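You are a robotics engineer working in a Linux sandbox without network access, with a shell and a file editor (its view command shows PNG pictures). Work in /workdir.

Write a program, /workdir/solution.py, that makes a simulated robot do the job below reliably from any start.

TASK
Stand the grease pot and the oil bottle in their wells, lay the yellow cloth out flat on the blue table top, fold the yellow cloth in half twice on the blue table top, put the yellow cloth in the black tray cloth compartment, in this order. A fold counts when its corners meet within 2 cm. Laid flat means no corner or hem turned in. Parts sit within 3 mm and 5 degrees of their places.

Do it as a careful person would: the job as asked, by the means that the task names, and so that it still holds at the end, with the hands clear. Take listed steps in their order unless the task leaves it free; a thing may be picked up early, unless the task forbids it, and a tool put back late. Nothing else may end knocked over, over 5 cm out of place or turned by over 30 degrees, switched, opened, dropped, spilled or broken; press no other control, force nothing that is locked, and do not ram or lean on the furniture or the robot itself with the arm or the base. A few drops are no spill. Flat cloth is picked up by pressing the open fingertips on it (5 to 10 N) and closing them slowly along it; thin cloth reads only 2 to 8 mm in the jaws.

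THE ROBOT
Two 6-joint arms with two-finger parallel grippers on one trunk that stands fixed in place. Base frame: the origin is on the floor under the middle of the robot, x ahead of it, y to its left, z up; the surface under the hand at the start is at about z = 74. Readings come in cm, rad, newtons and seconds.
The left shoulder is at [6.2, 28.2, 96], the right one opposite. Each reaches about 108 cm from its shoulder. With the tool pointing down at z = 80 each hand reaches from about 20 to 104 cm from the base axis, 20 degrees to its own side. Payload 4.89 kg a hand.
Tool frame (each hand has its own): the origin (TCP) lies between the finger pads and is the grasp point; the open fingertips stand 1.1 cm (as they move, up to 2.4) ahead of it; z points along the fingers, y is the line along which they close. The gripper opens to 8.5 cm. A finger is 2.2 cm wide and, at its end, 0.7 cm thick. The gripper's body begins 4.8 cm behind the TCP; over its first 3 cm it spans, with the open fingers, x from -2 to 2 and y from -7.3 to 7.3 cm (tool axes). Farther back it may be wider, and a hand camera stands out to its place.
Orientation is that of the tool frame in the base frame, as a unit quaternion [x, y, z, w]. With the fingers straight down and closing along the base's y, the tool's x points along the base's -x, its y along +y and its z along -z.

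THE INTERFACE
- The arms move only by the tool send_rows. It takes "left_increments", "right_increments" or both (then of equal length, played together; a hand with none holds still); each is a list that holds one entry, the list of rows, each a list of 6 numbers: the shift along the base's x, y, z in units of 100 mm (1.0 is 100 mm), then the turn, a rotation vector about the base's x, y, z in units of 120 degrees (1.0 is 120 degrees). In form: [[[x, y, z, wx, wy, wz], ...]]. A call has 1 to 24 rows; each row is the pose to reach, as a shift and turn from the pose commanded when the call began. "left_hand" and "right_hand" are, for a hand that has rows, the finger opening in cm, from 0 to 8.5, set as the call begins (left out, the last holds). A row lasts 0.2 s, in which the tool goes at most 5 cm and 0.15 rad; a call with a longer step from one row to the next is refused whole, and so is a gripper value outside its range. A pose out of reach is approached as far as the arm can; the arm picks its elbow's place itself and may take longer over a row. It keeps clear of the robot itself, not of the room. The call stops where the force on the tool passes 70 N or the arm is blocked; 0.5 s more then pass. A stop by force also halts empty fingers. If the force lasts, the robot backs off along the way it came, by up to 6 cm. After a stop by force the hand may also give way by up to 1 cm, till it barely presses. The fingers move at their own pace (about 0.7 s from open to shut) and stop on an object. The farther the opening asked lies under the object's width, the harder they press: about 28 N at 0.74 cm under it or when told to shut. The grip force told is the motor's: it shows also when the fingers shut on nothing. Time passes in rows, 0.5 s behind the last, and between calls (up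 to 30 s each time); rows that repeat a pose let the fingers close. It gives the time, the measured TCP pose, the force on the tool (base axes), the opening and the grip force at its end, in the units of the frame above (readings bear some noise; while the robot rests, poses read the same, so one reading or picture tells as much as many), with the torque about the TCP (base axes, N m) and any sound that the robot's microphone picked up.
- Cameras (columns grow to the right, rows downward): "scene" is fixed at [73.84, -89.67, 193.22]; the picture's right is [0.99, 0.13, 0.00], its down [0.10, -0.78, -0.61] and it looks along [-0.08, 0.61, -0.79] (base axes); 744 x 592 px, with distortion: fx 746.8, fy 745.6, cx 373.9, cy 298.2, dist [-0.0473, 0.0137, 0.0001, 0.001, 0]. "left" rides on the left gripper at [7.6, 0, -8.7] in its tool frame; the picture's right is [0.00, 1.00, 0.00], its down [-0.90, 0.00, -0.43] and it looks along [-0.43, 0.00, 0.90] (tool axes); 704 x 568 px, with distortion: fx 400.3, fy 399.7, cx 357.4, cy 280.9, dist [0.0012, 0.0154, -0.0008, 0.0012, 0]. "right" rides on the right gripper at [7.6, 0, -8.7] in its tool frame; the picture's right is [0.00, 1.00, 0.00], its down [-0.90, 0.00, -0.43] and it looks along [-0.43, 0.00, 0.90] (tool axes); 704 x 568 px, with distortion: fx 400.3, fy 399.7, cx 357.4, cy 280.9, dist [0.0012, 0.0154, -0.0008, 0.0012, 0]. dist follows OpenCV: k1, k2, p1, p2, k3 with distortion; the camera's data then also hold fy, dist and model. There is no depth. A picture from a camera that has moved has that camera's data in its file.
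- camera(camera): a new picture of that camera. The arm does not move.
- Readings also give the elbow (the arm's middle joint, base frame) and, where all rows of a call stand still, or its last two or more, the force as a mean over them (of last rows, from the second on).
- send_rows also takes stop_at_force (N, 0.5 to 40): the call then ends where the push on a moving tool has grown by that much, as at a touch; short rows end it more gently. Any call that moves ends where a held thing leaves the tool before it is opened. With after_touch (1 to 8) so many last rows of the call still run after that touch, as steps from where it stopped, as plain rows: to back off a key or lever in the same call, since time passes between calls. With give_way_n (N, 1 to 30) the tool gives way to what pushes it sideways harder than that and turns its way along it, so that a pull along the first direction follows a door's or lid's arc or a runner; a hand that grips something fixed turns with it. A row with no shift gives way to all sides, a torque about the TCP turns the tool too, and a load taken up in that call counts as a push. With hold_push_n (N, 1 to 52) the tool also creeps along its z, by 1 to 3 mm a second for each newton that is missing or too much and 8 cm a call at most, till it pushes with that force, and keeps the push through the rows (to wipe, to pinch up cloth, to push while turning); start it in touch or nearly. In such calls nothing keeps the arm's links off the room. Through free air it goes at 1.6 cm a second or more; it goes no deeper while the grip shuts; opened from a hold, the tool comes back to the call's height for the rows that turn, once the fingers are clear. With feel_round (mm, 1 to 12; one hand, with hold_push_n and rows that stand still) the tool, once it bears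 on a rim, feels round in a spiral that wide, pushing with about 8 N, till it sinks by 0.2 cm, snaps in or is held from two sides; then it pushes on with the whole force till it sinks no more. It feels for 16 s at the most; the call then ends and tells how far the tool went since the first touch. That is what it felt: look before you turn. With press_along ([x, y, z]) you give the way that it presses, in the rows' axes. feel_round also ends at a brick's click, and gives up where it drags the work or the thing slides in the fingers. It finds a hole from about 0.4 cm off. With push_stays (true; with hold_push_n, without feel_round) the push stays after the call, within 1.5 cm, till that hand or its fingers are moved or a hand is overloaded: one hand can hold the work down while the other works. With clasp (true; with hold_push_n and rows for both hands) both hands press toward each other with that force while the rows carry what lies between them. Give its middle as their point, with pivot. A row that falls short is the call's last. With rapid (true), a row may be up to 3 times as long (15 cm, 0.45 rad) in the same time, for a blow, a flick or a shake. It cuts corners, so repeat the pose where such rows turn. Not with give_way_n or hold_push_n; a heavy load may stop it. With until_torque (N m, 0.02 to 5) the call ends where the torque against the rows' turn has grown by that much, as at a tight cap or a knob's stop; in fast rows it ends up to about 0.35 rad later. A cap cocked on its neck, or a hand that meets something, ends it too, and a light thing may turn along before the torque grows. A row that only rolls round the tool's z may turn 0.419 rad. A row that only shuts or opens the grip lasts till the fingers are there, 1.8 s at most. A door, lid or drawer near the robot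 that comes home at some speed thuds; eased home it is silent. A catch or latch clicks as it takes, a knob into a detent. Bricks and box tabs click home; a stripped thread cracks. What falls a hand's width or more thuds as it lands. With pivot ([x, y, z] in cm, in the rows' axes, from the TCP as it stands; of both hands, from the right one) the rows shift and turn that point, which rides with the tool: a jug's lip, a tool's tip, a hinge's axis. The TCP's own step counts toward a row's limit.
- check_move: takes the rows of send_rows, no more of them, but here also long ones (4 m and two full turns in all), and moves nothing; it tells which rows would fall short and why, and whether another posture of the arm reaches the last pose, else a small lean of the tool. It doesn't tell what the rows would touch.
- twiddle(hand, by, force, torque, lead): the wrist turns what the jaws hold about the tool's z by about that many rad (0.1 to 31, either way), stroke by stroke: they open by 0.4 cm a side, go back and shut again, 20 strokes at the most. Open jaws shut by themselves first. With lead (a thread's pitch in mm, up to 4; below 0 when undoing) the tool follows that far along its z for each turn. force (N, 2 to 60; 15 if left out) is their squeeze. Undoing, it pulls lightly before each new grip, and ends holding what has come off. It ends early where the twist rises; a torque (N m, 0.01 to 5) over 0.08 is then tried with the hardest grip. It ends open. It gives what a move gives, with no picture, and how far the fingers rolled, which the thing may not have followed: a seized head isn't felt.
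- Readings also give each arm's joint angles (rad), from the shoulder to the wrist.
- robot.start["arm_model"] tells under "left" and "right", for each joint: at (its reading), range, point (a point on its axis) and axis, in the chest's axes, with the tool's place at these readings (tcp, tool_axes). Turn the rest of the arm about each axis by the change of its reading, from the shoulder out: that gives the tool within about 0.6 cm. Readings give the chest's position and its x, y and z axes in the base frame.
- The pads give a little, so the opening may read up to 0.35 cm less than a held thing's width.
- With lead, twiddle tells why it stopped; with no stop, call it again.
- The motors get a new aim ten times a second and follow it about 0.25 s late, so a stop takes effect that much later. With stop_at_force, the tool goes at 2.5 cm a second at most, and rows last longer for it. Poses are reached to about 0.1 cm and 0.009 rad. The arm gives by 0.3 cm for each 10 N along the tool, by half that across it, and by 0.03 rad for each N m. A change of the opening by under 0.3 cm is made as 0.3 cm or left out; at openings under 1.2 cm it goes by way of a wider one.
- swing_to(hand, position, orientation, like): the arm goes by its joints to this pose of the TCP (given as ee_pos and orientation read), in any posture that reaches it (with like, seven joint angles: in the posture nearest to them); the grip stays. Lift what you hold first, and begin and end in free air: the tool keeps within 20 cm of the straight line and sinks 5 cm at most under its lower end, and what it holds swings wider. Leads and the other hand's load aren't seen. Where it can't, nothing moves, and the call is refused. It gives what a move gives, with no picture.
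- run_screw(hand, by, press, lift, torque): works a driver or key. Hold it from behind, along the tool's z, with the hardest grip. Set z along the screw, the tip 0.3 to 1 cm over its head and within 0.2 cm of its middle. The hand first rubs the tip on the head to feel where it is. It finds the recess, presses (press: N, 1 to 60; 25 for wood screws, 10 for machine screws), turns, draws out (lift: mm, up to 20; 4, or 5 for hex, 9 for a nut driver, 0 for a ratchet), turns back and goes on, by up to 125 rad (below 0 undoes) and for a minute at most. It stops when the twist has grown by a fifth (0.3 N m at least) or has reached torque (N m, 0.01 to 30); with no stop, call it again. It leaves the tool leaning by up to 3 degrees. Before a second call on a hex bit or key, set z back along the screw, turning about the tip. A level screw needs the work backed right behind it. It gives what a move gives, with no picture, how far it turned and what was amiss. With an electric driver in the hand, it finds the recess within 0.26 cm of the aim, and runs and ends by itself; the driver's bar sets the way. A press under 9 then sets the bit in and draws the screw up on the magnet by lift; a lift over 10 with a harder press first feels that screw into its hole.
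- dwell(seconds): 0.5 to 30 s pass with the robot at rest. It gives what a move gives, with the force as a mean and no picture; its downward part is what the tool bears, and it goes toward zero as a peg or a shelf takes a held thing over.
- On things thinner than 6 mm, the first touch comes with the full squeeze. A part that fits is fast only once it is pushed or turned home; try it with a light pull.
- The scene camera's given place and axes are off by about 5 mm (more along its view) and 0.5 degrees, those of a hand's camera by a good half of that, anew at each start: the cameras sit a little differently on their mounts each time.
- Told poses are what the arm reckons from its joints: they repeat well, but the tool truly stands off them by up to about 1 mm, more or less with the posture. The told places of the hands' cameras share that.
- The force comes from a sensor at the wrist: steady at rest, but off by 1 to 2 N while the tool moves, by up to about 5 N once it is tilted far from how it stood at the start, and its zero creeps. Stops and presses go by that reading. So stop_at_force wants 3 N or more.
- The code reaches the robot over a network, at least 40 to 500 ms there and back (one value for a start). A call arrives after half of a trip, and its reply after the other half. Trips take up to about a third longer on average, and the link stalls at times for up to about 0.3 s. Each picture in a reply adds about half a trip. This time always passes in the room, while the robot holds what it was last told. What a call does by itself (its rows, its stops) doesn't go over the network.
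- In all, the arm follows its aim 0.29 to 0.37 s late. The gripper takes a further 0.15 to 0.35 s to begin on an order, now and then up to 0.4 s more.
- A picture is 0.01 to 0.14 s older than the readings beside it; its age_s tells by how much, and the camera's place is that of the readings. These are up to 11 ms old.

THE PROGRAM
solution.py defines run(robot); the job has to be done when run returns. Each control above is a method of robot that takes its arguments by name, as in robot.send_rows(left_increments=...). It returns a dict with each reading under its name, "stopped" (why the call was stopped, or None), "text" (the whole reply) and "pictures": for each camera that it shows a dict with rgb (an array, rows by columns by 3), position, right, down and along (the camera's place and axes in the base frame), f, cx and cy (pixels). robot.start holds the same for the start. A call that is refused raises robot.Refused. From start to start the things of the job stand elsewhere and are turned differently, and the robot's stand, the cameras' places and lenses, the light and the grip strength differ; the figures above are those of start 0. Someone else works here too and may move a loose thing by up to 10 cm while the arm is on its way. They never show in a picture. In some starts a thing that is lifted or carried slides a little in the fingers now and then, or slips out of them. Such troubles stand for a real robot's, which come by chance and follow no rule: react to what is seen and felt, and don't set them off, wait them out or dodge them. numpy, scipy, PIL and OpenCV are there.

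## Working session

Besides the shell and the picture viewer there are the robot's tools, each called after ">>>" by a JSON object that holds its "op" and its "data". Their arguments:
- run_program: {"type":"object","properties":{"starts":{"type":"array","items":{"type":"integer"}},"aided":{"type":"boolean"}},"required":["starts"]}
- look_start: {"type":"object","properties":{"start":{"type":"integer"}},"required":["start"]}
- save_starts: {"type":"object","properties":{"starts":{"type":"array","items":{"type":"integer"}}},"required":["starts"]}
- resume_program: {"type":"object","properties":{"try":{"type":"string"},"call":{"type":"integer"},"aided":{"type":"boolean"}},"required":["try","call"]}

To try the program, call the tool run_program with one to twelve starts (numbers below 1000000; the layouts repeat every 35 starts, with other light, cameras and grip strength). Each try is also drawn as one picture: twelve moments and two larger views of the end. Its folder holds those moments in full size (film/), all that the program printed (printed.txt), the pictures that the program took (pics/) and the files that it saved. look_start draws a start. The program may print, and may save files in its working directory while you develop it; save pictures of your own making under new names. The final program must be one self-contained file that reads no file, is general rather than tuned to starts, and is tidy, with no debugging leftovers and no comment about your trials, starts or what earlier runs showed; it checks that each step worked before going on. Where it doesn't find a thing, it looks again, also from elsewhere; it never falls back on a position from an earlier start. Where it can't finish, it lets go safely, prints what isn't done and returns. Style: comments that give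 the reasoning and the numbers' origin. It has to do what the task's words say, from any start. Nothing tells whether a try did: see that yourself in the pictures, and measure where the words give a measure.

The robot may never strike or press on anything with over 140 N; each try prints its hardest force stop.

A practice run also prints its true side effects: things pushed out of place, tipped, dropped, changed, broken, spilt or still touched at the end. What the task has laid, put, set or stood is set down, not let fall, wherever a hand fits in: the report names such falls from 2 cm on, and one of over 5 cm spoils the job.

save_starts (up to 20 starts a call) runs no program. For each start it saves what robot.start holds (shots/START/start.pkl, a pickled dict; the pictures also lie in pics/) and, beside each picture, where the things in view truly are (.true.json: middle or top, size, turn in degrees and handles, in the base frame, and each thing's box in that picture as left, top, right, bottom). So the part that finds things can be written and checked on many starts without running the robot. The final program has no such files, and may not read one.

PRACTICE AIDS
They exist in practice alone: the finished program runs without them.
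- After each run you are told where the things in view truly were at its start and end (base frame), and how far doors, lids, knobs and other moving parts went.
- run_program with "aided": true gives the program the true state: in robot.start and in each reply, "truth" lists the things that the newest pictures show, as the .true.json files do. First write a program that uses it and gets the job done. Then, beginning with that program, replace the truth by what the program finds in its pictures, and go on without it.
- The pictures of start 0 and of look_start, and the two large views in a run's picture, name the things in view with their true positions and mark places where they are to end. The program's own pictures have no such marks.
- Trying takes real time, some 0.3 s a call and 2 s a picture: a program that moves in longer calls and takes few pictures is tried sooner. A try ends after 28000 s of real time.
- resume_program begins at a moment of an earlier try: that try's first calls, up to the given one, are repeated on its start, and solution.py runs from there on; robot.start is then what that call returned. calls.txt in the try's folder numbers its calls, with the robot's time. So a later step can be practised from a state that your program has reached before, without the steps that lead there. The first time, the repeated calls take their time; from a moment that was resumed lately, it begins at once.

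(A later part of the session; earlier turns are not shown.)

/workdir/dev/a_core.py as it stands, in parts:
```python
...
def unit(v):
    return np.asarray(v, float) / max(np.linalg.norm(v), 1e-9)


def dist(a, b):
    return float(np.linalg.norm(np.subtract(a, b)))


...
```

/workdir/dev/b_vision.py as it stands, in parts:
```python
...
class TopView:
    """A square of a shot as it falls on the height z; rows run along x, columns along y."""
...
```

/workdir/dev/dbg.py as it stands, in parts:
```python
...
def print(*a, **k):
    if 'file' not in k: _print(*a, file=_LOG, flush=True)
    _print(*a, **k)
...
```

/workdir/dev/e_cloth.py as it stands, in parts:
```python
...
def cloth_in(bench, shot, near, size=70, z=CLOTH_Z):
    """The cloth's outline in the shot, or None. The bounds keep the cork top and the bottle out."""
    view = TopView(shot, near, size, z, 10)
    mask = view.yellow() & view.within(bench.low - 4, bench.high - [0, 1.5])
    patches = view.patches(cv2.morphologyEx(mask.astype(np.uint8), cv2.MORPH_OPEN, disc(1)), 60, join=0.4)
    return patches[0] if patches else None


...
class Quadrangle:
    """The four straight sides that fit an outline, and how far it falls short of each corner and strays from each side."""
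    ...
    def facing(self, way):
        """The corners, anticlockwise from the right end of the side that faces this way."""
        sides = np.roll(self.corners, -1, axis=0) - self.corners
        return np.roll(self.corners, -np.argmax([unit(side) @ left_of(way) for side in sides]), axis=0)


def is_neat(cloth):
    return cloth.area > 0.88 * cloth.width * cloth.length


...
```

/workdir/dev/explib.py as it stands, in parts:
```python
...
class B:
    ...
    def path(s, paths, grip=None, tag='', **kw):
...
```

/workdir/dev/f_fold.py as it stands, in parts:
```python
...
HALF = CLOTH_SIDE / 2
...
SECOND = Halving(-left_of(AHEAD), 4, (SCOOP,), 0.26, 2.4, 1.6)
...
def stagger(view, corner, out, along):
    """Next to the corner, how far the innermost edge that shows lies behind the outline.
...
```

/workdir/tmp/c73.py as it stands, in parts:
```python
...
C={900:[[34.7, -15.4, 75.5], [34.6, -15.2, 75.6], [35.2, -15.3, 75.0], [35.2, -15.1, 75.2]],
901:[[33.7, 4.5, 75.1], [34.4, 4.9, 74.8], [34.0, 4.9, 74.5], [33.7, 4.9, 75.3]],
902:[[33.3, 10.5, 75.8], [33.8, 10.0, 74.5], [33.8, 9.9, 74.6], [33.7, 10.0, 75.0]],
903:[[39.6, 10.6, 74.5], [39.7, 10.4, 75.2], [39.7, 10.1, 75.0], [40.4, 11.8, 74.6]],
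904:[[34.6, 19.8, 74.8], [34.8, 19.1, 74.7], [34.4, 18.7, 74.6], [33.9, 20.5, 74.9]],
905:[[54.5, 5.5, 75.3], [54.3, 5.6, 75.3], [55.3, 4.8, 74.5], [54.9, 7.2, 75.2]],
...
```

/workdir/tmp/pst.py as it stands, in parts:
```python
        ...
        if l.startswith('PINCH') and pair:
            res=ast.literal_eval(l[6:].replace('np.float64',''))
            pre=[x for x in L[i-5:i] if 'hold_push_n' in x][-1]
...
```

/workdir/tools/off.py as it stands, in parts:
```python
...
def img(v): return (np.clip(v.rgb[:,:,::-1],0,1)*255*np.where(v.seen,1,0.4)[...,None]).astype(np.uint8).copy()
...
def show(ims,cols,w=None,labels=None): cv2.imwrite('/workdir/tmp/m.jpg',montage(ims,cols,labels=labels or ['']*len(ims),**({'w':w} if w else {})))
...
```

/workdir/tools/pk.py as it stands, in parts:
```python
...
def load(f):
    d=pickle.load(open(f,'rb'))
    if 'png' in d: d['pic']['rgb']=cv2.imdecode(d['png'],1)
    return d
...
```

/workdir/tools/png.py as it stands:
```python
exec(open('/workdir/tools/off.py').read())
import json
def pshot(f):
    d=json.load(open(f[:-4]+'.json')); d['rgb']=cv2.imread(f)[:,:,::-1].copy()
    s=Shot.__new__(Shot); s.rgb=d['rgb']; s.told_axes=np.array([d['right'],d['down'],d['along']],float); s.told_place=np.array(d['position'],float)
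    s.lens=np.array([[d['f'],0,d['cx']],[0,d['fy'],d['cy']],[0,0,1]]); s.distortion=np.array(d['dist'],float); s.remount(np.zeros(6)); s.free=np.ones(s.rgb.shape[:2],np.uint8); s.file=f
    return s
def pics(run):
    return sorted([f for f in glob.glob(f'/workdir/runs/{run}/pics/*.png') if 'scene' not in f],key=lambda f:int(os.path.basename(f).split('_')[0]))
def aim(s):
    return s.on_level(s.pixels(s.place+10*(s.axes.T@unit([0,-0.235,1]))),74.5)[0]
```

View /workdir/tmp/m.jpg

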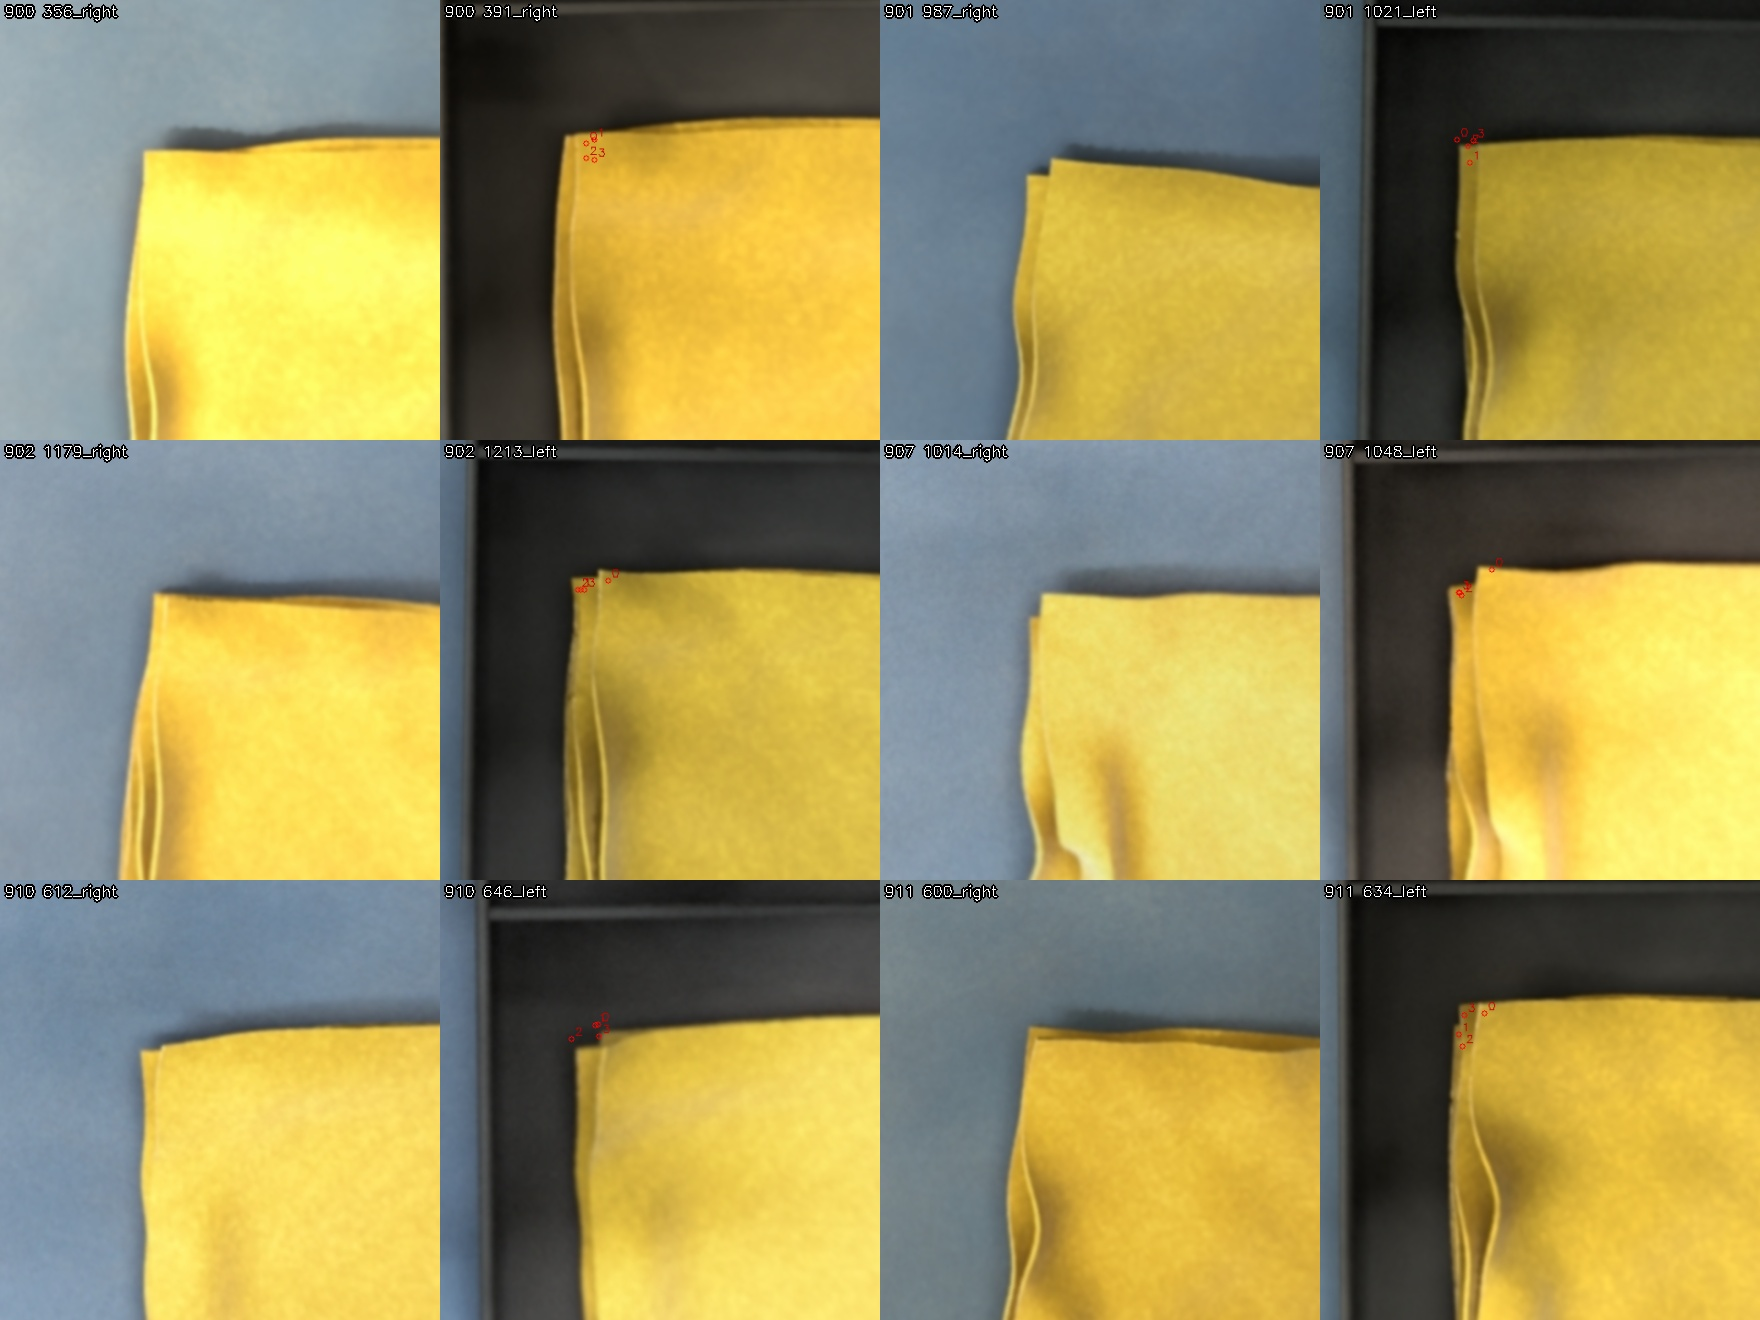

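```bash
cd /workdir && cat > tmp/v2.py <<'EOF'
exec(open('/workdir/tools/png.py').read())
exec(open('/workdir/tmp/c73.py').read().split('for k,c')[0])
class B: low=np.array([0,-90.]); high=np.array([130,70.])
def est(s0,s1,z,halving):
    cloth=cloth_in(B,s0,aim(s0)+[1.9,0],70,z)
    if cloth is None or not is_neat(cloth): return None
    corners=Quadrangle(cloth).facing(halving.way); k=0
    axes=np.array([unit(corners[k]-corners[3-k]),unit(corners[k]-corners[k^1])])
    view=TopView(s1,corners[k]-2*axes.sum(0),9,z,20)
    short=[stagger(view,corners[k],*p) for p in (axes,axes[::-1])]
    over=[2*(dist(corners[k],corners[3-k])-HALF-0.2),dist(corners[k],corners[k^1])-4*HALF/halving.layers-0.5]
    return np.round(short,2),np.round(over,2),round(Quadrangle(cloth).missing[np.argmin(np.linalg.norm(Quadrangle(cloth).corners-corners[0],axis=1))],2),round(float(np.linalg.norm(np.max([short,over,(0,0)],axis=0))),2)
for st in sorted(C):
    P=pics(f'073_start{st}'); H=[round(json.load(open(f[:-4]+'.json'))['position'][2]-74) for f in P]
    idx=[i for i in range(len(P)-24,len(P)) if H[i]==20 and H[i-1]==38][-2:]
    c=np.array(C[st]); true=max(np.linalg.norm(a-b) for a,b in itertools.combinations(c,2))
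    print(st,'true %.2f'%true,'| table',est(pshot(P[idx[0]-1]),pshot(P[idx[0]]),74.5,SECOND),'| tray',est(pshot(P[idx[1]-1]),pshot(P[idx[1]]),75.2,SECOND))
EOF
python3 tmp/v2.py | sed 's/array//g; s/np.float64//g'
cat > tmp/v3.py <<'EOF'
exec(open('/workdir/tools/png.py').read())
ims=[];lab=[]
for st in (901,902,904,905,907,908,911):
    P=pics(f'073_start{st}'); H=[round(json.load(open(f[:-4]+'.json'))['position'][2]-74) for f in P]
    for i in range(1,len(P)-1):
        if H[i]==46 and 38 in H[max(i-3,0):i] and i>30:
            j=max(k for k in range(i) if H[k]==38); s=pshot(P[j])
            print(st,os.path.basename(P[j]),H[max(i-16,0):i+1])
            v=TopView(s,aim(s)+[2,0],44,74.3,10); ims.append(img(v)); lab.append(f'{st} '+os.path.basename(P[j])[:-4]+' %.0f %.0f'%tuple(aim(s)+[2,0]))
show(ims,4,w=440,labels=lab)
EOF
python3 tmp/v3.py
```

```text
900 true 0.85 | table (([0.05, 0.1 ]), ([-0.04, -0.37]), (0.31), 0.12) | tray None
901 true 0.86 | table (([0.39, 0.1 ]), ([-0.11, -0.44]), (0.56), 0.41) | tray None
902 true 1.48 | table (([0.16, 0.17]), ([-0.27, -0.59]), (0.35), 0.23) | tray None
903 true 1.88 | table (([0.1 , 0.16]), ([-0.09, -0.42]), (0.69), 0.19) | tray None
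904 true 1.89 | table (([1.06, 0.11]), ([-0.87, -0.65]), (0.6), 1.07) | tray None
905 true 2.53 | table (([1.33, 1.15]), ([ 0.32, -0.1 ]), (0.51), 1.76) | tray None
906 true 2.23 | table (([0.74, 0.24]), ([ 0.07, -0.23]), (1.13), 0.78) | tray None
907 true 1.69 | table (([0.15, 0.11]), ([-0.43, -0.57]), (0.24), 0.19) | tray None
908 true 2.14 | table (([1.09, 0.17]), ([-0.21, -0.47]), (1.15), 1.1) | tray None
909 true 1.89 | table (([1.  , 1.36]), ([-0.36, -0.71]), (0.26), 1.69) | tray None
910 true 1.12 | table (([0.2 , 0.15]), ([-0.02, -0.43]), (0.43), 0.25) | tray None
911 true 1.54 | table (([0.07, 0.32]), ([-0.54, -0.42]), (0.35), 0.33) | tray None
901 564_right.png [21, 16, 16, 38, 38, 20, 20, 21, 14, 38, 38, 20, 38, 20, 38, 20, 46]
901 564_right.png [16, 16, 38, 38, 20, 20, 21, 14, 38, 38, 20, 38, 20, 38, 20, 46, 46]
901 815_right.png [22, 22, 46, 21, 21, 16, 16, 38, 38, 20, 20, 21, 38, 21, 14, 38, 46]
901 815_right.png [22, 46, 21, 21, 16, 16, 38, 38, 20, 20, 21, 38, 21, 14, 38, 46, 46]
902 383_right.png [21, 21, 16, 16, 38, 38, 20, 20, 21, 14, 38, 38, 38, 20, 38, 20, 46]
902 383_right.png [21, 16, 16, 38, 38, 20, 20, 21, 14, 38, 38, 38, 20, 38, 20, 46, 46]
902 1025_right.png [22, 46, 22, 22, 46, 22, 22, 46, 21, 21, 16, 16, 38, 38, 20, 20, 46]
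904 484_right.png [22, 22, 46, 21, 21, 15, 15, 38, 38, 20, 20, 21, 38, 21, 14, 38, 46]
904 484_right.png [22, 46, 21, 21, 15, 15, 38, 38, 20, 20, 21, 38, 21, 14, 38, 46, 46]
905 1245_right.png [46, 22, 22, 46, 21, 21, 16, 16, 38, 38, 20, 20, 21, 14, 38, 38, 46]
905 1557_right.png [46, 22, 22, 46, 21, 21, 16, 16, 38, 38, 20, 20, 21, 14, 38, 38, 46]
907 623_right.png [22, 22, 46, 21, 21, 16, 16, 38, 38, 20, 20, 21, 38, 21, 14, 38, 46]
907 623_right.png [22, 46, 21, 21, 16, 16, 38, 38, 20, 20, 21, 38, 21, 14, 38, 46, 46]
907 871_right.png [22, 22, 22, 22, 46, 22, 22, 46, 21, 21, 16, 16, 38, 38, 20, 20, 46]
908 494_right.png [46, 21, 21, 14, 14, 38, 38, 20, 20, 21, 14, 38, 38, 38, 38, 20, 46]
908 772_left.png [21, 38, 21, 14, 38, 38, 20, 30, 30, 38, 16, 19, 30, 42, 38, 20, 46]
911 362_right.png [22, 46, 22, 22, 46, 21, 21, 16, 16, 38, 38, 20, 20, 21, 14, 38, 46]
911 362_right.png [46, 22, 22, 46, 21, 21, 16, 16, 38, 38, 20, 20, 21, 14, 38, 46, 46]
```

View /workdir/tmp/m.jpg

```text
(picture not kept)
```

```bash
cd /workdir && python3 - <<'EOF' > tmp/v2b.py
s=open('/workdir/tmp/v2.py').read()
s=s.replace("    c=np.array(C[st])","    B.high=np.array([130,TY[st]+36.2]); B.low=np.array([np.mean(C[st],0)[0]+2,-90])\n    c=np.array(C[st])").replace("'| table',est(pshot(P[idx[0]-1]),pshot(P[idx[0]]),74.5,SECOND),","")
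s=s.replace("for st in sorted","TY={900:-31.3,901:-11.3,902:-6.3,903:-6.3,904:3.7,905:-11.3,906:3.7,907:-6.3,908:3.7,909:-6.3,910:-1.3,911:-11.3}\nfor st in sorted")
print(s)
EOF
python3 tmp/v2b.py | sed 's/array//g; s/np.float64//g'
cat > tmp/v4.py <<'EOF'
exec(open('/workdir/tools/png.py').read())
ims=[];lab=[]
for st in range(900,912):
    P=pics(f'073_start{st}'); H=[round(json.load(open(f[:-4]+'.json'))['position'][2]-74) for f in P]
    for i in range(3,len(P)-3):
        if H[i]==38 and H[i-1] in (20,21) and H[i-2]==20 and H[i-3] in (20,38) and H[i+1] in (20,21) and H[i+2] in (13,14,15):
            print(st,[os.path.basename(f)[:-4] for f in P[i-3:i+4]])
            j=max(k for k in range(i) if H[k]==38)
            for k in (j,i,i+2,i+3):
                s=pshot(P[k]); ims.append(img(TopView(s,aim(s)+[2,0],44,74.3,10)) if H[k]==38 else s.rgb[:,:,::-1].copy()); lab.append(f'{st} '+os.path.basename(P[k])[:-4])
show(ims,4,w=400,labels=lab)
EOF
python3 tmp/v4.py
```

```text
900 true 0.85 | tray (([0.35, 0.2 ]), ([ 0.66, -0.12]), (0.56), 0.69)
901 true 0.86 | tray (([0.46, 0.1 ]), ([-0.12, -0.43]), (0.39), 0.47)
902 true 1.48 | tray (([0.56, 0.1 ]), ([-0.26, -0.56]), (0.46), 0.57)
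903 true 1.88 | tray (([0.4 , 0.55]), ([0.79, 0.14]), (0.85), 0.96)
904 true 1.89 | tray (([2.5 , 0.95]), ([-1.84,  0.13]), (0.89), 2.68)
905 true 2.53 | tray (([2.21, 0.51]), ([-1.25,  0.04]), (0.81), 2.27)
906 true 2.23 | tray (([2.31, 0.31]), ([-0.26, -0.27]), (0.71), 2.33)
907 true 1.69 | tray (([0.7 , 0.25]), ([0.27, 0.04]), (0.55), 0.74)
908 true 2.14 | tray (([1.5 , 0.61]), ([ 0.79, -0.14]), (1.14), 1.62)
909 true 1.89 | tray (([1.9 , 0.67]), ([ 0.73, -0.5 ]), (0.35), 2.02)
910 true 1.12 | tray (([0.7 , 0.35]), ([ 0.41, -0.29]), (0.56), 0.79)
911 true 1.54 | tray (([0.51, 0.15]), ([-0.15,  0.16]), (0.44), 0.53)
901 ['782_right', '784_right', '786_right', '797_right', '799_right', '809_right', '815_right']
904 ['450_left', '453_right', '455_right', '466_right', '468_right', '479_right', '484_right']
907 ['590_left', '592_right', '594_right', '606_right', '608_right', '618_right', '623_right']
908 ['690_left', '692_right', '694_right', '705_right', '707_right', '718_right', '723_right']
```

View /workdir/tmp/m.jpg

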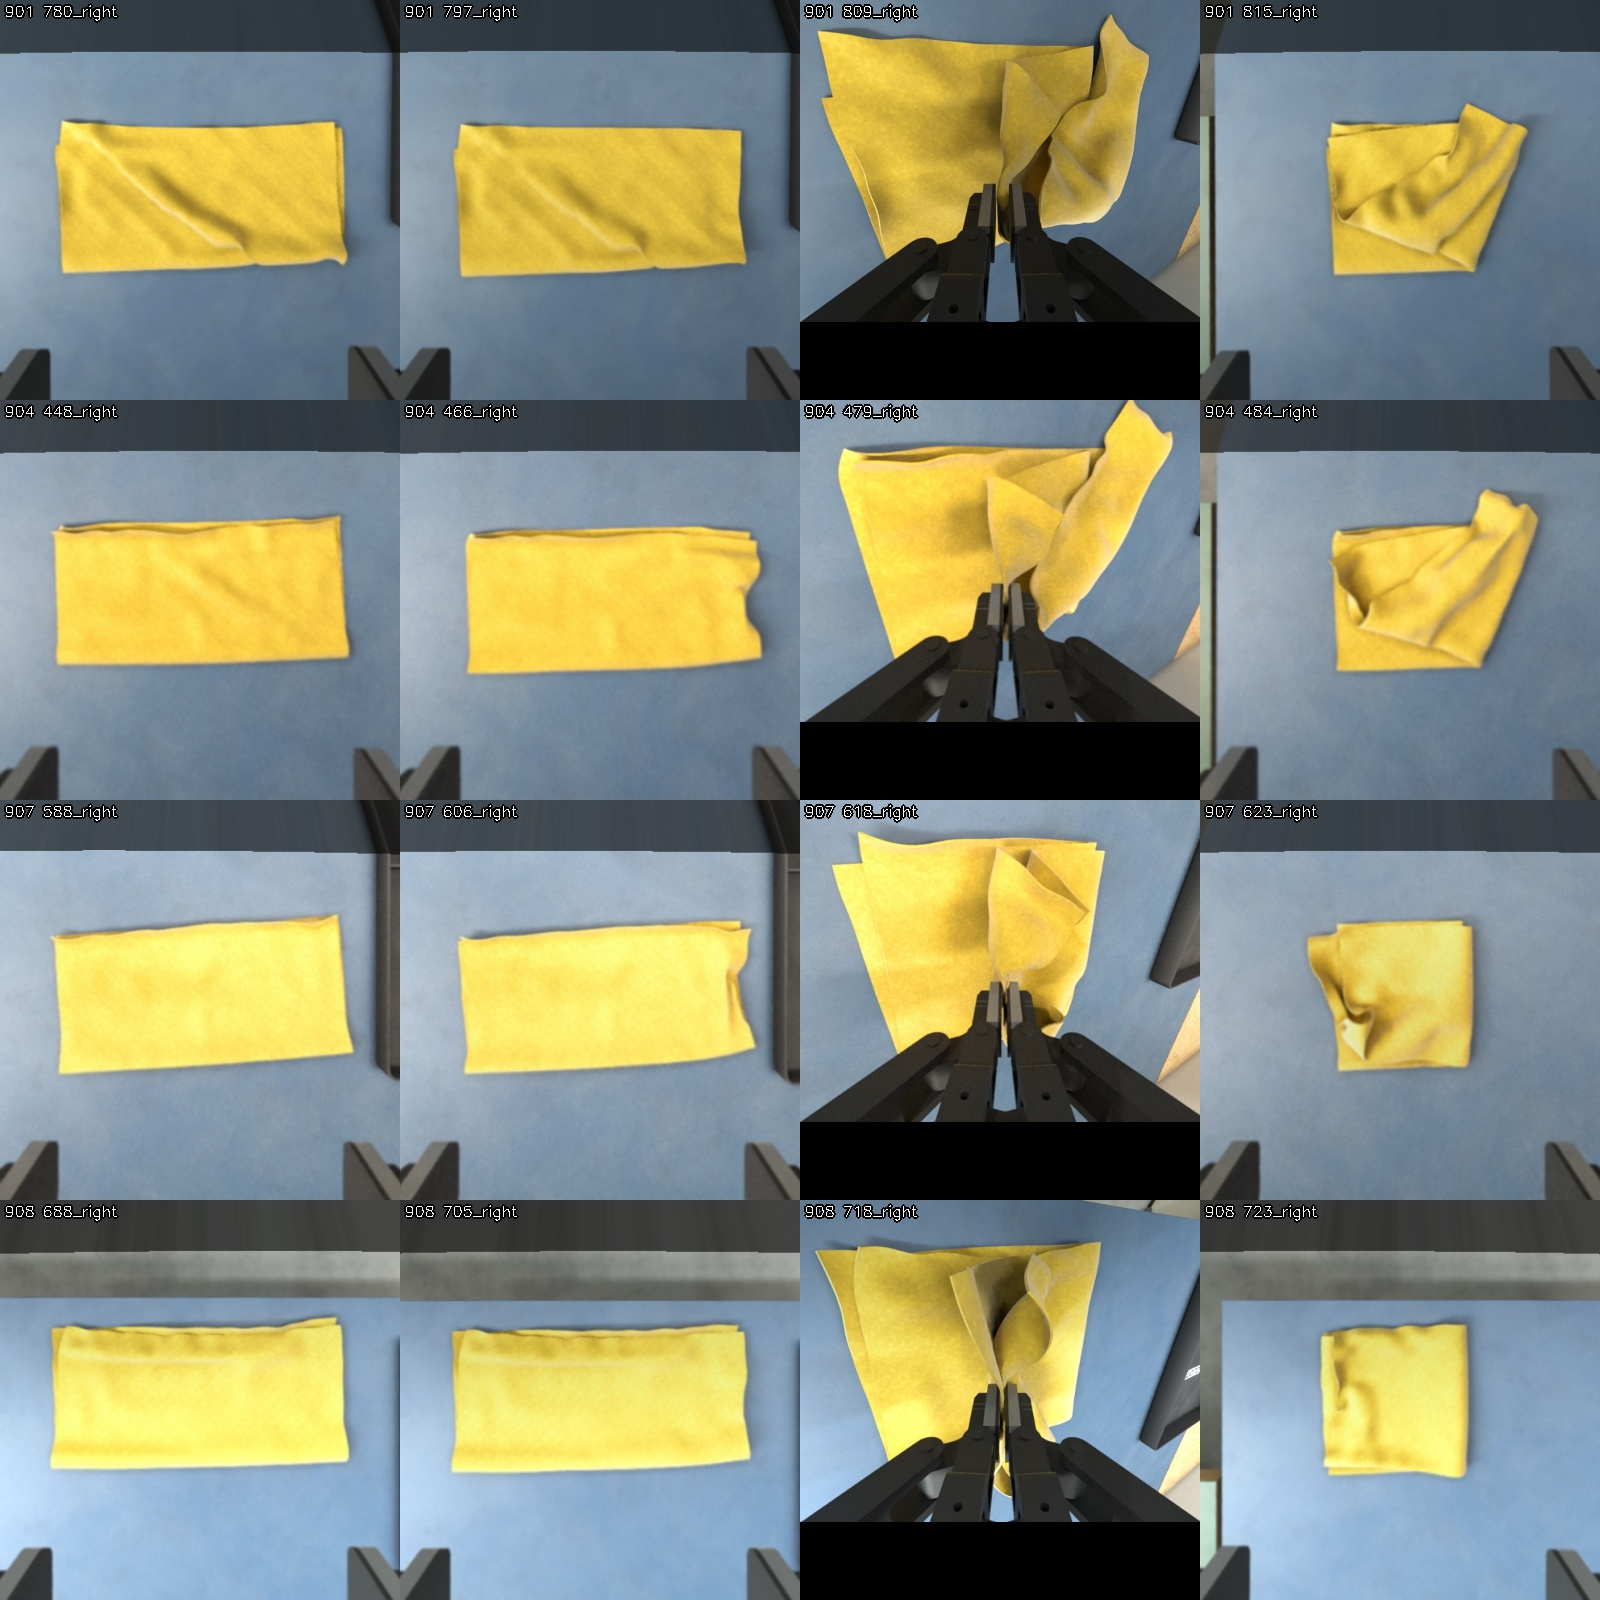

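```bash
cd /workdir && ls -d runs/06[5-9]* runs/07[01]* | tr '\n' ' '; cat tools/v.sh; cat dev/r17.py | head -80; grep -n "log(" dev/e_cloth.py | head -20; sed -n '/^def smooth/,/^def press_down/p' dev/e_cloth.py | tail -18
```

```text
runs/065_start810 runs/065_start811 runs/065_start812 runs/065_start813 runs/065_start814 runs/065_start815 runs/065_start816 runs/065_start817 runs/065_start818 runs/065_start819 runs/065_start820 runs/065_start821 runs/066_start812 runs/067_start821 runs/068_start811 runs/068_start815 runs/068_start822 runs/068_start823 runs/068_start824 runs/068_start825 runs/068_start826 runs/068_start827 runs/068_start828 runs/068_start829 runs/068_start830 runs/068_start838 runs/069_start815 runs/070_start815 runs/071_start815 #!/bin/bash
# v.sh SRC NEAR V
cd /workdir; printf "SRC='$1'\nNEAR=$2\nV=dict($3)\n" > tmp/v.py; ./build.sh tmp/v.py ${4:-dev/r17.py}
def peek(bench, tag):
    bench.body.picture('scene', 'peek-' + tag); stack(tag)

def take2(bench, cloth, V):
    body, gap, pin_gap = bench.body, 3.0, V.get('pin_gap', 5.0)
    quad = Quadrangle(cloth)
    corners = quad.facing(bench.tray.axes[1])
    out = -left_of(unit(corners[1] - corners[0]))
    offsets = cloth.outline - quad.middle
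    nose = quad.middle + out * np.max(offsets[np.abs(offsets @ left_of(out)) < 1.5] @ out)
    bite = V.get('bite', BITE)
    def wedge(inside, z=TABLE_Z, aside=0.0, steep=0.0):
        lean = lean_ - steep
        reach, short, back = gap / 2 + 0.7, tips_short(gap), towards(heading(out) + skew)
        return pose(nose + aside * left_of(out) - inside * out - (reach * np.cos(lean) + short * np.sin(lean)) * back,
                    z + reach * np.sin(lean) - short * np.cos(lean), closing_along(back, 0), -lean * back)
    arch = V.get('arch', 0)
    for lean_, skew in ((0.85, 0), (0.85, -0.1), (0.85, -0.2), (0.8, -0.2), (0.75, -0.3), (0.7, -0.4)):
        pin = within_reach("right", pose(nose - V.get('pin', 6) * out - arch / 2 * left_of(out) * V.get('side', 1), TABLE_Z, closing_along(left_of(out), heading(out)), (V.get('sum', 1.15) - lean_) * out))
        if passable(bench, {"left": [wedge(-2), wedge(bite)], "right": [pin, pin]}, 0.4):
            break
    steep = V.get('steep', 0)
    ins = np.linspace(-0.7, bite, 13); steeps = np.interp(ins, V.get('tip', (0.3, 1.6)), (steep, 0))
    print('clear', lean_, skew, [round(clearance(wedge(i, steep=s), pin), 1) for i, s in zip(ins, steeps)][::3])
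    bench.travel({"right": raised(pin, 10), "left": wedge(-4, TABLE_Z + 8)}, {"right": pin_gap, "left": gap})
    body.move({"right": raised(pin, 3 - tips_short(pin_gap))})
    body.move({"right": raised(pin, -1.5)}, speed=0.5, stop_at_force=4)
    body.stay(["right"], 2, hold_push_n=V.get('push', 4), push_stays=not arch)
    if arch:
        body.send({"right": [[*map(float, arch / 2 * left_of(out) * V.get('side', 1) / 10), 0, 0, 0, 0]] * 3}, {"right": pin_gap - arch}, hold_push_n=V.get('push', 4))
        body.stay(["right"], 2, hold_push_n=4, push_stays=True)
    body.move({"left": wedge(-2, TABLE_Z + 1)})
    body.move({"left": wedge(-2, TABLE_Z - 1)}, speed=0.5, stop_at_force=3)
    z = body.at("left")[2] - wedge(-2, 0)[2] + 0.05
    z0 = z
    if steep:
        body.follow({"left": [wedge(-2, z + 0.3), wedge(-2, z + 0.4, steep=steep)]})
        body.move({"left": wedge(-2, TABLE_Z - 1, steep=steep)}, speed=0.5, stop_at_force=3)
        z0 = body.at("left")[2] - wedge(-2, 0, steep=steep)[2] + 0.05
        print('z', z, z0)
    if V.get('saw', 1):
        body.follow({"left": [wedge(-2, z0, steep=steep)] + [wedge(inside, z + (z0 - z) * s / max(steep, 1e-6), V.get('amp', 0.9) * (-1)**k * (V.get('first', 0) < k < 12), s) for k, (inside, s) in enumerate(zip(ins, steeps))]}, speed=0.5)
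    else:
        body.follow({"left": [wedge(-2, z), wedge(bite, z)]}, speed=0.5)
    if V.get('back'): body.move({'left': wedge(bite - V['back'], z)}, speed=0.5)
    body.picture('left', 'in')
    if V.get('unarch'):
        body.send({"right": [[*map(float, -arch / 2 * left_of(out) * V.get('side', 1) / 10), 0, 0, 0, 0]] * 3}, {"right": pin_gap}, hold_push_n=V.get('push', 4))
    if V.get('unpin'): body.move({'right': raised(body.at('right'), 2)}, speed=1)
    if V.get('fixed'):
        t = axes_of(body.at('left'))[:, 1]; t = t * np.sign(-t[2])
        for g0, g1 in ((3, 2), (2, 1.3), (1.3, 0)):
            now = body.at('left'); body.send({'left': [body.row(now, now + np.r_[t * (g0 - max(g1, 0.4)) / 2 * V['fixed'], 0, 0, 0])] * 2}, {'left': g1})
    else:
        body.set_jaws({"left": 1.5}); body.set_jaws({"left": 0})
    print('WEDGED', body.gap('left'), body.squeeze('left'))
    body.follow(bench.ways_to({"right": PARK["right"]})[0])
    body.picture('left', 'shut')
    return out, skew

def run(robot):
    def go():
        bench = restore(robot, SRC); body = bench.body
        import ast, re
        line = [l for l in open(f'/workdir/runs/{SRC}/log.txt') if l.startswith('STACK')][0]
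        DEV['order'] = [k for k, _ in ast.literal_eval(line[line.index('[('):])]
        cloth = find_folded(bench, np.array(NEAR), 4); stack('before')
        hold = take2(bench, cloth, V)
        draw_into_tray(bench, *hold)
        cloth = find_folded(bench, bench.tray.origin, 4, TRAY_FLOOR + 0.3); stack('end'); is_folded(cloth, 4)
        for turn in V.get('bends', ()):
            corners = Quadrangle(cloth).facing(SECOND.way); out, along = unit(corners[0] - corners[3]), unit(corners[1] - corners[0])
            top = np.array(cloth_truth()[0][DEV['order'][2]][:2])
            smooth(bench, corners[0] + 1.5 * along + (((top - corners[0]) @ out) - 0.2) * out, out, 0, turn)
            cloth = find_folded(bench, bench.tray.origin, 4, TRAY_FLOOR + 0.3); stack('bent')
        for l in open('log.txt').read().split('\n'):
            if l.startswith(('STACK', 'FOLDED', 'SMOOTH')): _print(re.sub(r'\(\d, |\)|STACK |\.0\b', '', l).replace(', ', ','))
    stage(go)
50:    shade = cv2.GaussianBlur(np.log(view.rgb.sum(axis=2) + 0.05), (0, 0), 1.2)
139:    log('QUAD', round(cloth.area), quad.sides.round(1), quad.missing.round(1), quad.dents.round(1), 'ridges', len(ridges_of(cloth, 1)), own_offsets(quad.corners))  # DEV
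240:    log('PINCH', [(g.hand[0], g.pinches[0][:4], f, body.gap(g.hand), body.squeeze(g.hand)) for g, f in zip(grips, first)])  # DEV
250:    log('RETRY', grip.hand, round(shift, 2))  # DEV
304:    log('SMOOTH', len(choices))  # DEV
346:    log('PRESS', len(choices))  # DEV
460:            doubt = np.log(max(a.doubt, 1.5) * max(b.doubt, 1.5))
470:                log('PAIR', round(cost, 2), [(c.tip.round(1).tolist(), round(c.doubt, 1), nearest_own(c.tip)) for c in (a, b)], round(lay.turn, 1), 'flip' * bool(left_of(a.tip - b.tip) @ (cloth.middle - a.tip) > 0))  # DEV
484:    log('TAUT', round(width, 1), [body.gap(hand) for hand in HANDS], lean, lay.straight)  # DEV
517:                log('FETCH', hand, corner)  # DEV
554:            log('TIP', k, round(short, 2), round(height, 2), own_offsets([corners[k]]))  # DEV
574:    log('ROOM', round(heading(corners[0] - corners[3]), 2), bench.tray.outside(cloth.outline).min().round(1), (corners - bench.low).min().round(1))  # DEV
584:        log('CLOTH', round(cloth.area), cloth_truth(), [(round(c.doubt, 1), nearest_own(c.tip)) for c in corners_of(cloth) if c.doubt != 12])  # DEV
    log('SMOOTH', len(choices))  # DEV
    if not choices:
        return
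    hand, yaw = min(choices, key=lambda choice: 10 * np.linalg.norm(at(*choice, span)[4:]) + 0.1 * abs(choice[1])
                    + Arm(choice[0], at(*choice, span)).stretch / 100)
    start, press = at(hand, yaw, narrow, wide - narrow), at(hand, yaw, span)
    bench.travel({hand: raised(start if stroke else press, 3), other(hand): PARK[other(hand)]}, {hand: narrow if stroke else span})
    if stroke:
        work(start, np.linspace(narrow, wide, int(wide - narrow) + 2), 4)
    if stroke and bend:
        body.move({hand: raised(body.at(hand), 0.5)})
        body.move({hand: raised(press, body.at(hand)[2] - press[2])}, jaws={hand: span})
    if bend:
        work(press, (span, span - bend, span), 6)
    body.move({hand: raised(body.at(hand), 5)}, speed=2)


def press_down(bench, edge, out):
```

```bash
cd /workdir && python3 - <<'EOF'
import glob,re
for f in sorted(glob.glob('runs/0[4-7]*/log.txt')):
    L=open(f).read().split('\n')
    for i,l in enumerate(L):
        if l.startswith('FOLD plan') and l.count("'")==2:
            out=[]
            for m in L[i+1:i+30]:
                if m.startswith('FOLD plan'): break
                if re.match('PINCH|HELD|TOOK|GRIP',m): out.append(m[:44])
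                if m.startswith('STACK smoothed4') or m.startswith('STACK carried4'): out.append(m[6:34]); 
                if m.startswith('STACK smoothed4'): break
            print(f.split('/')[1][:16],' | '.join(out)[:170])
EOF
```

```text
063_start700 PINCH [('l', (3.5, 0.7, 0.2, 1.5), (0.73, 14 | carried4 3d 1.6 xy 1.6 [(3, 
063_start702 PINCH [('l', (3.5, 0.7, 0.08, 1.5), (0.32, 4 | carried4 3d 2.9 xy 1.5 [(3, 
063_start703 PINCH [('l', (3.5, 0.7, 0.2, 1.5), (0.81, 9. | carried4 3d 3.6 xy 2.3 [(3, 
063_start711 PINCH [('l', (3.5, 0.7, 0.08, 1.5), (0.73, 2 | carried4 3d 4.0 xy 2.1 [(1, 
063_start735 PINCH [('l', (3.5, 0.7, 0.08, 1.5), (0.72, 2 | carried4 3d 4.2 xy 2.0 [(3, 
063_start736 PINCH [('l', (3.5, 0.7, 0.08, 1.5), (0.29, 1 | carried4 3d 2.5 xy 2.3 [(3, 
063_start737 PINCH [('l', (3.5, 0.7, 0.08, 1.5), (0.84, 1 | carried4 3d 3.0 xy 1.9 [(3, 
063_start738 PINCH [('l', (3.5, 0.7, 0.08, 1.5), (0.84, 9 | carried4 3d 3.3 xy 3.3 [(3, 
063_start739 PINCH [('l', (3.5, 0.7, 0.08, 1.5), (0.32, 4
063_start746 PINCH [('l', (3.5, 0.7, 0.2, 1.5), (0.8, 10. | carried4 3d 2.6 xy 2.0 [(3, 
064_start703 PINCH [('r', (3.5, 0.7, 0.08, 1.5), (0.44, 2 | HELD [(0.39, [-0.4, 1.1, -1.0])] | carried4 3d 3.0 xy 3.0 [(3, 
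064_start704 PINCH [('r', (3.2, 0.6, 0.08, 0.7), (0.71, 1 | HELD [(0.64, [1.3, -0.7, 1.1])] | carried4 3d 1.7 xy 1.1 [(2, 
064_start711 PINCH [('r', (3.5, 0.7, 0.08, 1.5), (0.75, 1 | HELD [(0.39, [0.9, -2.2, -3.2])] | carried4 3d 2.6 xy 1.9 [(3, 
064_start735 PINCH [('r', (3.2, 0.6, 0.08, 0.7), (0.64, 1 | HELD [(0.48, [-2.2, -0.7, 0.0])] | carried4 3d 1.9 xy 1.7 [(0, 
064_start738 PINCH [('r', (3.2, 0.6, 0.08, 0.7), (0.6, 3. | HELD [(0.24, [1.4, -3.0, -1.7])] | carried4 3d 17.9 xy 17.9 [(3
064_start739 PINCH [('r', (3.5, 0.7, 0.08, 1.5), (0.76, 1 | HELD [(0.4, [-0.1, -2.1, 1.0])] | carried4 3d 2.4 xy 2.1 [(3, 
064_start746 PINCH [('r', (3.2, 0.6, 0.08, 0.7), (0.63, 6 | HELD [(0.59, [-1.0, 1.1, 0.7])] | carried4 3d 2.6 xy 2.6 [(0, 
064_start781 PINCH [('r', (3.2, 0.6, 0.08, 0.7), (0.63, 1 | HELD [(0.59, [1.5, -0.5, 0.2])] | carried4 3d 1.5 xy 1.2 [(3, 
065_start810 PINCH [('r', (3.5, 0.7, 0.08, 1.5), (0.43, 3 | HELD [(0.41, [-0.4, -0.9, -0.4])] | carried4 3d 1.3 xy 0.6 [(3, 
065_start812 PINCH [('r', (3.5, 0.7, 0.08, 1.5), (0.64, 1
065_start813 PINCH [('r', (3.5, 0.7, 0.08, 1.5), (0.35, 2 | HELD [(0.35, [-1.0, -1.4, -0.6])] | carried4 3d 2.5 xy 1.5 [(0, 
065_start816 
065_start817 PINCH [('r', (3.5, 0.7, 0.08, 1.5), (0.0, 36
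065_start817 PINCH [('r', (3.5, 0.7, 0.08, 1.5), (0.0, 35
065_start817 PINCH [('r', (3.5, 0.7, 0.08, 1.5), (0.0, 37
065_start818 PINCH [('r', (3.5, 0.7, 0.08, 1.5), (0.6, 28 | HELD [(0.39, [-0.2, 1.8, 0.2])] | carried4 3d 1.9 xy 1.6 [(3, 
065_start820 PINCH [('r', (3.5, 0.7, 0.08, 1.5), (0.47, 4 | HELD [(0.4, [-0.1, -0.1, 1.5])] | carried4 3d 2.1 xy 2.1 [(3, 
065_start821 PINCH [('r', (3.5, 0.7, 0.08, 1.5), (0.59, 1 | HELD [(0.44, [-1.9, 0.7, -0.3])] | carried4 3d 1.3 xy 1.3 [(3, 
068_start811 PINCH [('l', (3.5, 0.7, 0.08, 1.5), (0.41, 4 | HELD [(0.41, [0.9, 0.2, -0.7])] | carried4 3d 2.2 xy 1.6 [(0, 
068_start811 PINCH [('l', (3.5, 0.7, 0.08, 1.5), (0.65, 9 | HELD [(0.54, [0.7, 0.4, -1.1])] | carried4 3d 2.5 xy 2.0 [(1, 
068_start815 PINCH [('r', (3.5, 0.7, 0.08, 1.5), (0.76, 2 | HELD [(0.36, [0.0, -1.6, 1.1])] | carried4 3d 1.8 xy 1.1 [(0, 
068_start815 PINCH [('r', (3.5, 0.7, 0.08, 1.5), (0.61, 1 | HELD [(0.44, [0.1, -2.5, 0.7])] | carried4 3d 1.9 xy 0.9 [(0, 
068_start822 PINCH [('r', (3.5, 0.7, 0.08, 1.5), (0.35, 8 | HELD [(0.31, [-0.3, 0.8, -0.1])] | carried4 3d 2.0 xy 0.9 [(3, 
068_start823 PINCH [('r', (3.5, 0.7, 0.08, 1.5), (0.76, 1 | HELD [(0.36, [0.0, 1.0, 1.3])] | carried4 3d 3.8 xy 2.3 [(3, 
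068_start824 PINCH [('l', (3.5, 0.7, 0.08, 1.5), (0.4, 20 | HELD [(0.36, [-0.6, 0.5, 0.0])] | carried4 3d 1.5 xy 1.5 [(2, 
068_start825 PINCH [('r', (3.5, 0.7, 0.08, 1.5), (0.44, 8 | HELD [(0.3, [-1.2, -0.3, 0.8])] | carried4 3d 2.8 xy 2.5 [(0, 
068_start825 PINCH [('r', (3.5, 0.7, 0.08, 1.5), (0.7, 15 | HELD [(0.67, [-1.9, -0.5, 0.6])] | carried4 3d 1.5 xy 1.4 [(1, 
068_start826 PINCH [('r', (3.5, 0.7, 0.08, 1.5), (0.8, 14 | PINCH [('r', (3.5, 0.7, 0.08, 1.5), (0.95, 3 | HELD [(0.87, [-0.9, 0.5, -1.8])]
068_start826 PINCH [('r', (3.5, 0.7, 0.08, 1.5), (0.42, 1 | HELD [(0.3, [-1.5, -0.1, -1.6])] | carried4 3d 1.6 xy 1.4 [(0, 
068_start827 PINCH [('r', (3.5, 0.7, 0.08, 1.5), (0.32, 2 | HELD [(0.32, [1.1, -0.3, -1.1])] | carried4 3d 2.2 xy 1.6 [(2, 
068_start828 PINCH [('r', (3.5, 0.7, 0.08, 1.5), (1.32, 3 | HELD [(0.19, [-1.5, 2.4, 0.0])] | carried4 3d 2.4 xy 1.0 [(0, 
068_start830 PINCH [('r', (3.5, 0.7, 0.08, 1.5), (0.48, 2 | HELD [(0.44, [-0.6, 1.4, 0.5])] | carried4 3d 1.0 xy 1.0 [(3, 
068_start838 PINCH [('r', (3.5, 0.7, 0.08, 1.5), (0.88, 7 | HELD [(0.72, [0.2, 1.1, 1.8])] | carried4 3d 1.5 xy 1.3 [(3, 
068_start838 PINCH [('r', (3.5, 0.7, 0.08, 1.5), (0.48, 2 | HELD [(0.44, [1.1, 0.9, 1.5])] | carried4 3d 2.4 xy 1.6 [(0, 
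072_start829 PINCH [('r', (3.5, 0.7, 0.08, 1.5), (0.36, 4 | HELD [(0.33, [1.0, 1.7, 0.2])] | carried4 3d 2.0 xy 0.9 [(3, 
072_start831 PINCH [('r', (3.5, 0.7, 0.08, 1.5), (1.32, 2 | HELD [(0.31, [0.2, 2.5, -0.2])] | carried4 3d 5.4 xy 5.3 [(0, 
072_start832 PINCH [('r', (3.5, 0.7, 0.08, 1.5), (0.29, 2 | PINCH [('r', (3.5, 0.7, 0.08, 1.5), (0.88, 2 | HELD [(0.36, [-1.1, 0.1, 0.6])]
072_start833 PINCH [('r', (3.5, 0.7, 0.08, 1.5), (0.57, 2 | HELD [(0.45, [-2.6, -1.4, -1.5])] | carried4 3d 2.2 xy 1.6 [(0, 
072_start834 PINCH [('r', (3.5, 0.7, 0.08, 1.5), (0.36, 1 | HELD [(0.31, [-0.4, -0.2, 1.8])] | carried4 3d 1.5 xy 1.3 [(3, 
072_start835 PINCH [('r', (3.5, 0.7, 0.08, 1.5), (0.7, 17 | HELD [(0.35, [0.4, 0.3, -1.3])] | carried4 3d 4.0 xy 3.4 [(0, 
072_start836 PINCH [('l', (3.5, 0.7, 0.08, 1.5), (0.4, 20 | HELD [(0.36, [-0.8, 1.1, 1.4])] | carried4 3d 1.9 xy 1.9 [(0, 
072_start837 PINCH [('r', (3.5, 0.7, 0.08, 1.5), (0.72, 3 | HELD [(0.36, [-1.9, -2.2, 2.3])] | carried4 3d 10.2 xy 10.1 [(1
072_start839 PINCH [('r', (3.5, 0.7, 0.08, 1.5), (0.39, 3 | HELD [(0.36, [-2.1, 0.2, 0.3])] | carried4 3d 1.7 xy 1.7 [(0, 
072_start840 PINCH [('r', (3.5, 0.7, 0.08, 1.5), (0.59, 8 | HELD [(0.37, [-0.1, 1.7, 0.7])] | carried4 3d 1.7 xy 1.7 [(0, 
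072_start841 PINCH [('r', (3.5, 0.7, 0.08, 1.5), (0.32, 3 | HELD [(0.27, [-0.6, -1.5, 1.4])] | carried4 3d 2.6 xy 2.1 [(0, 
```

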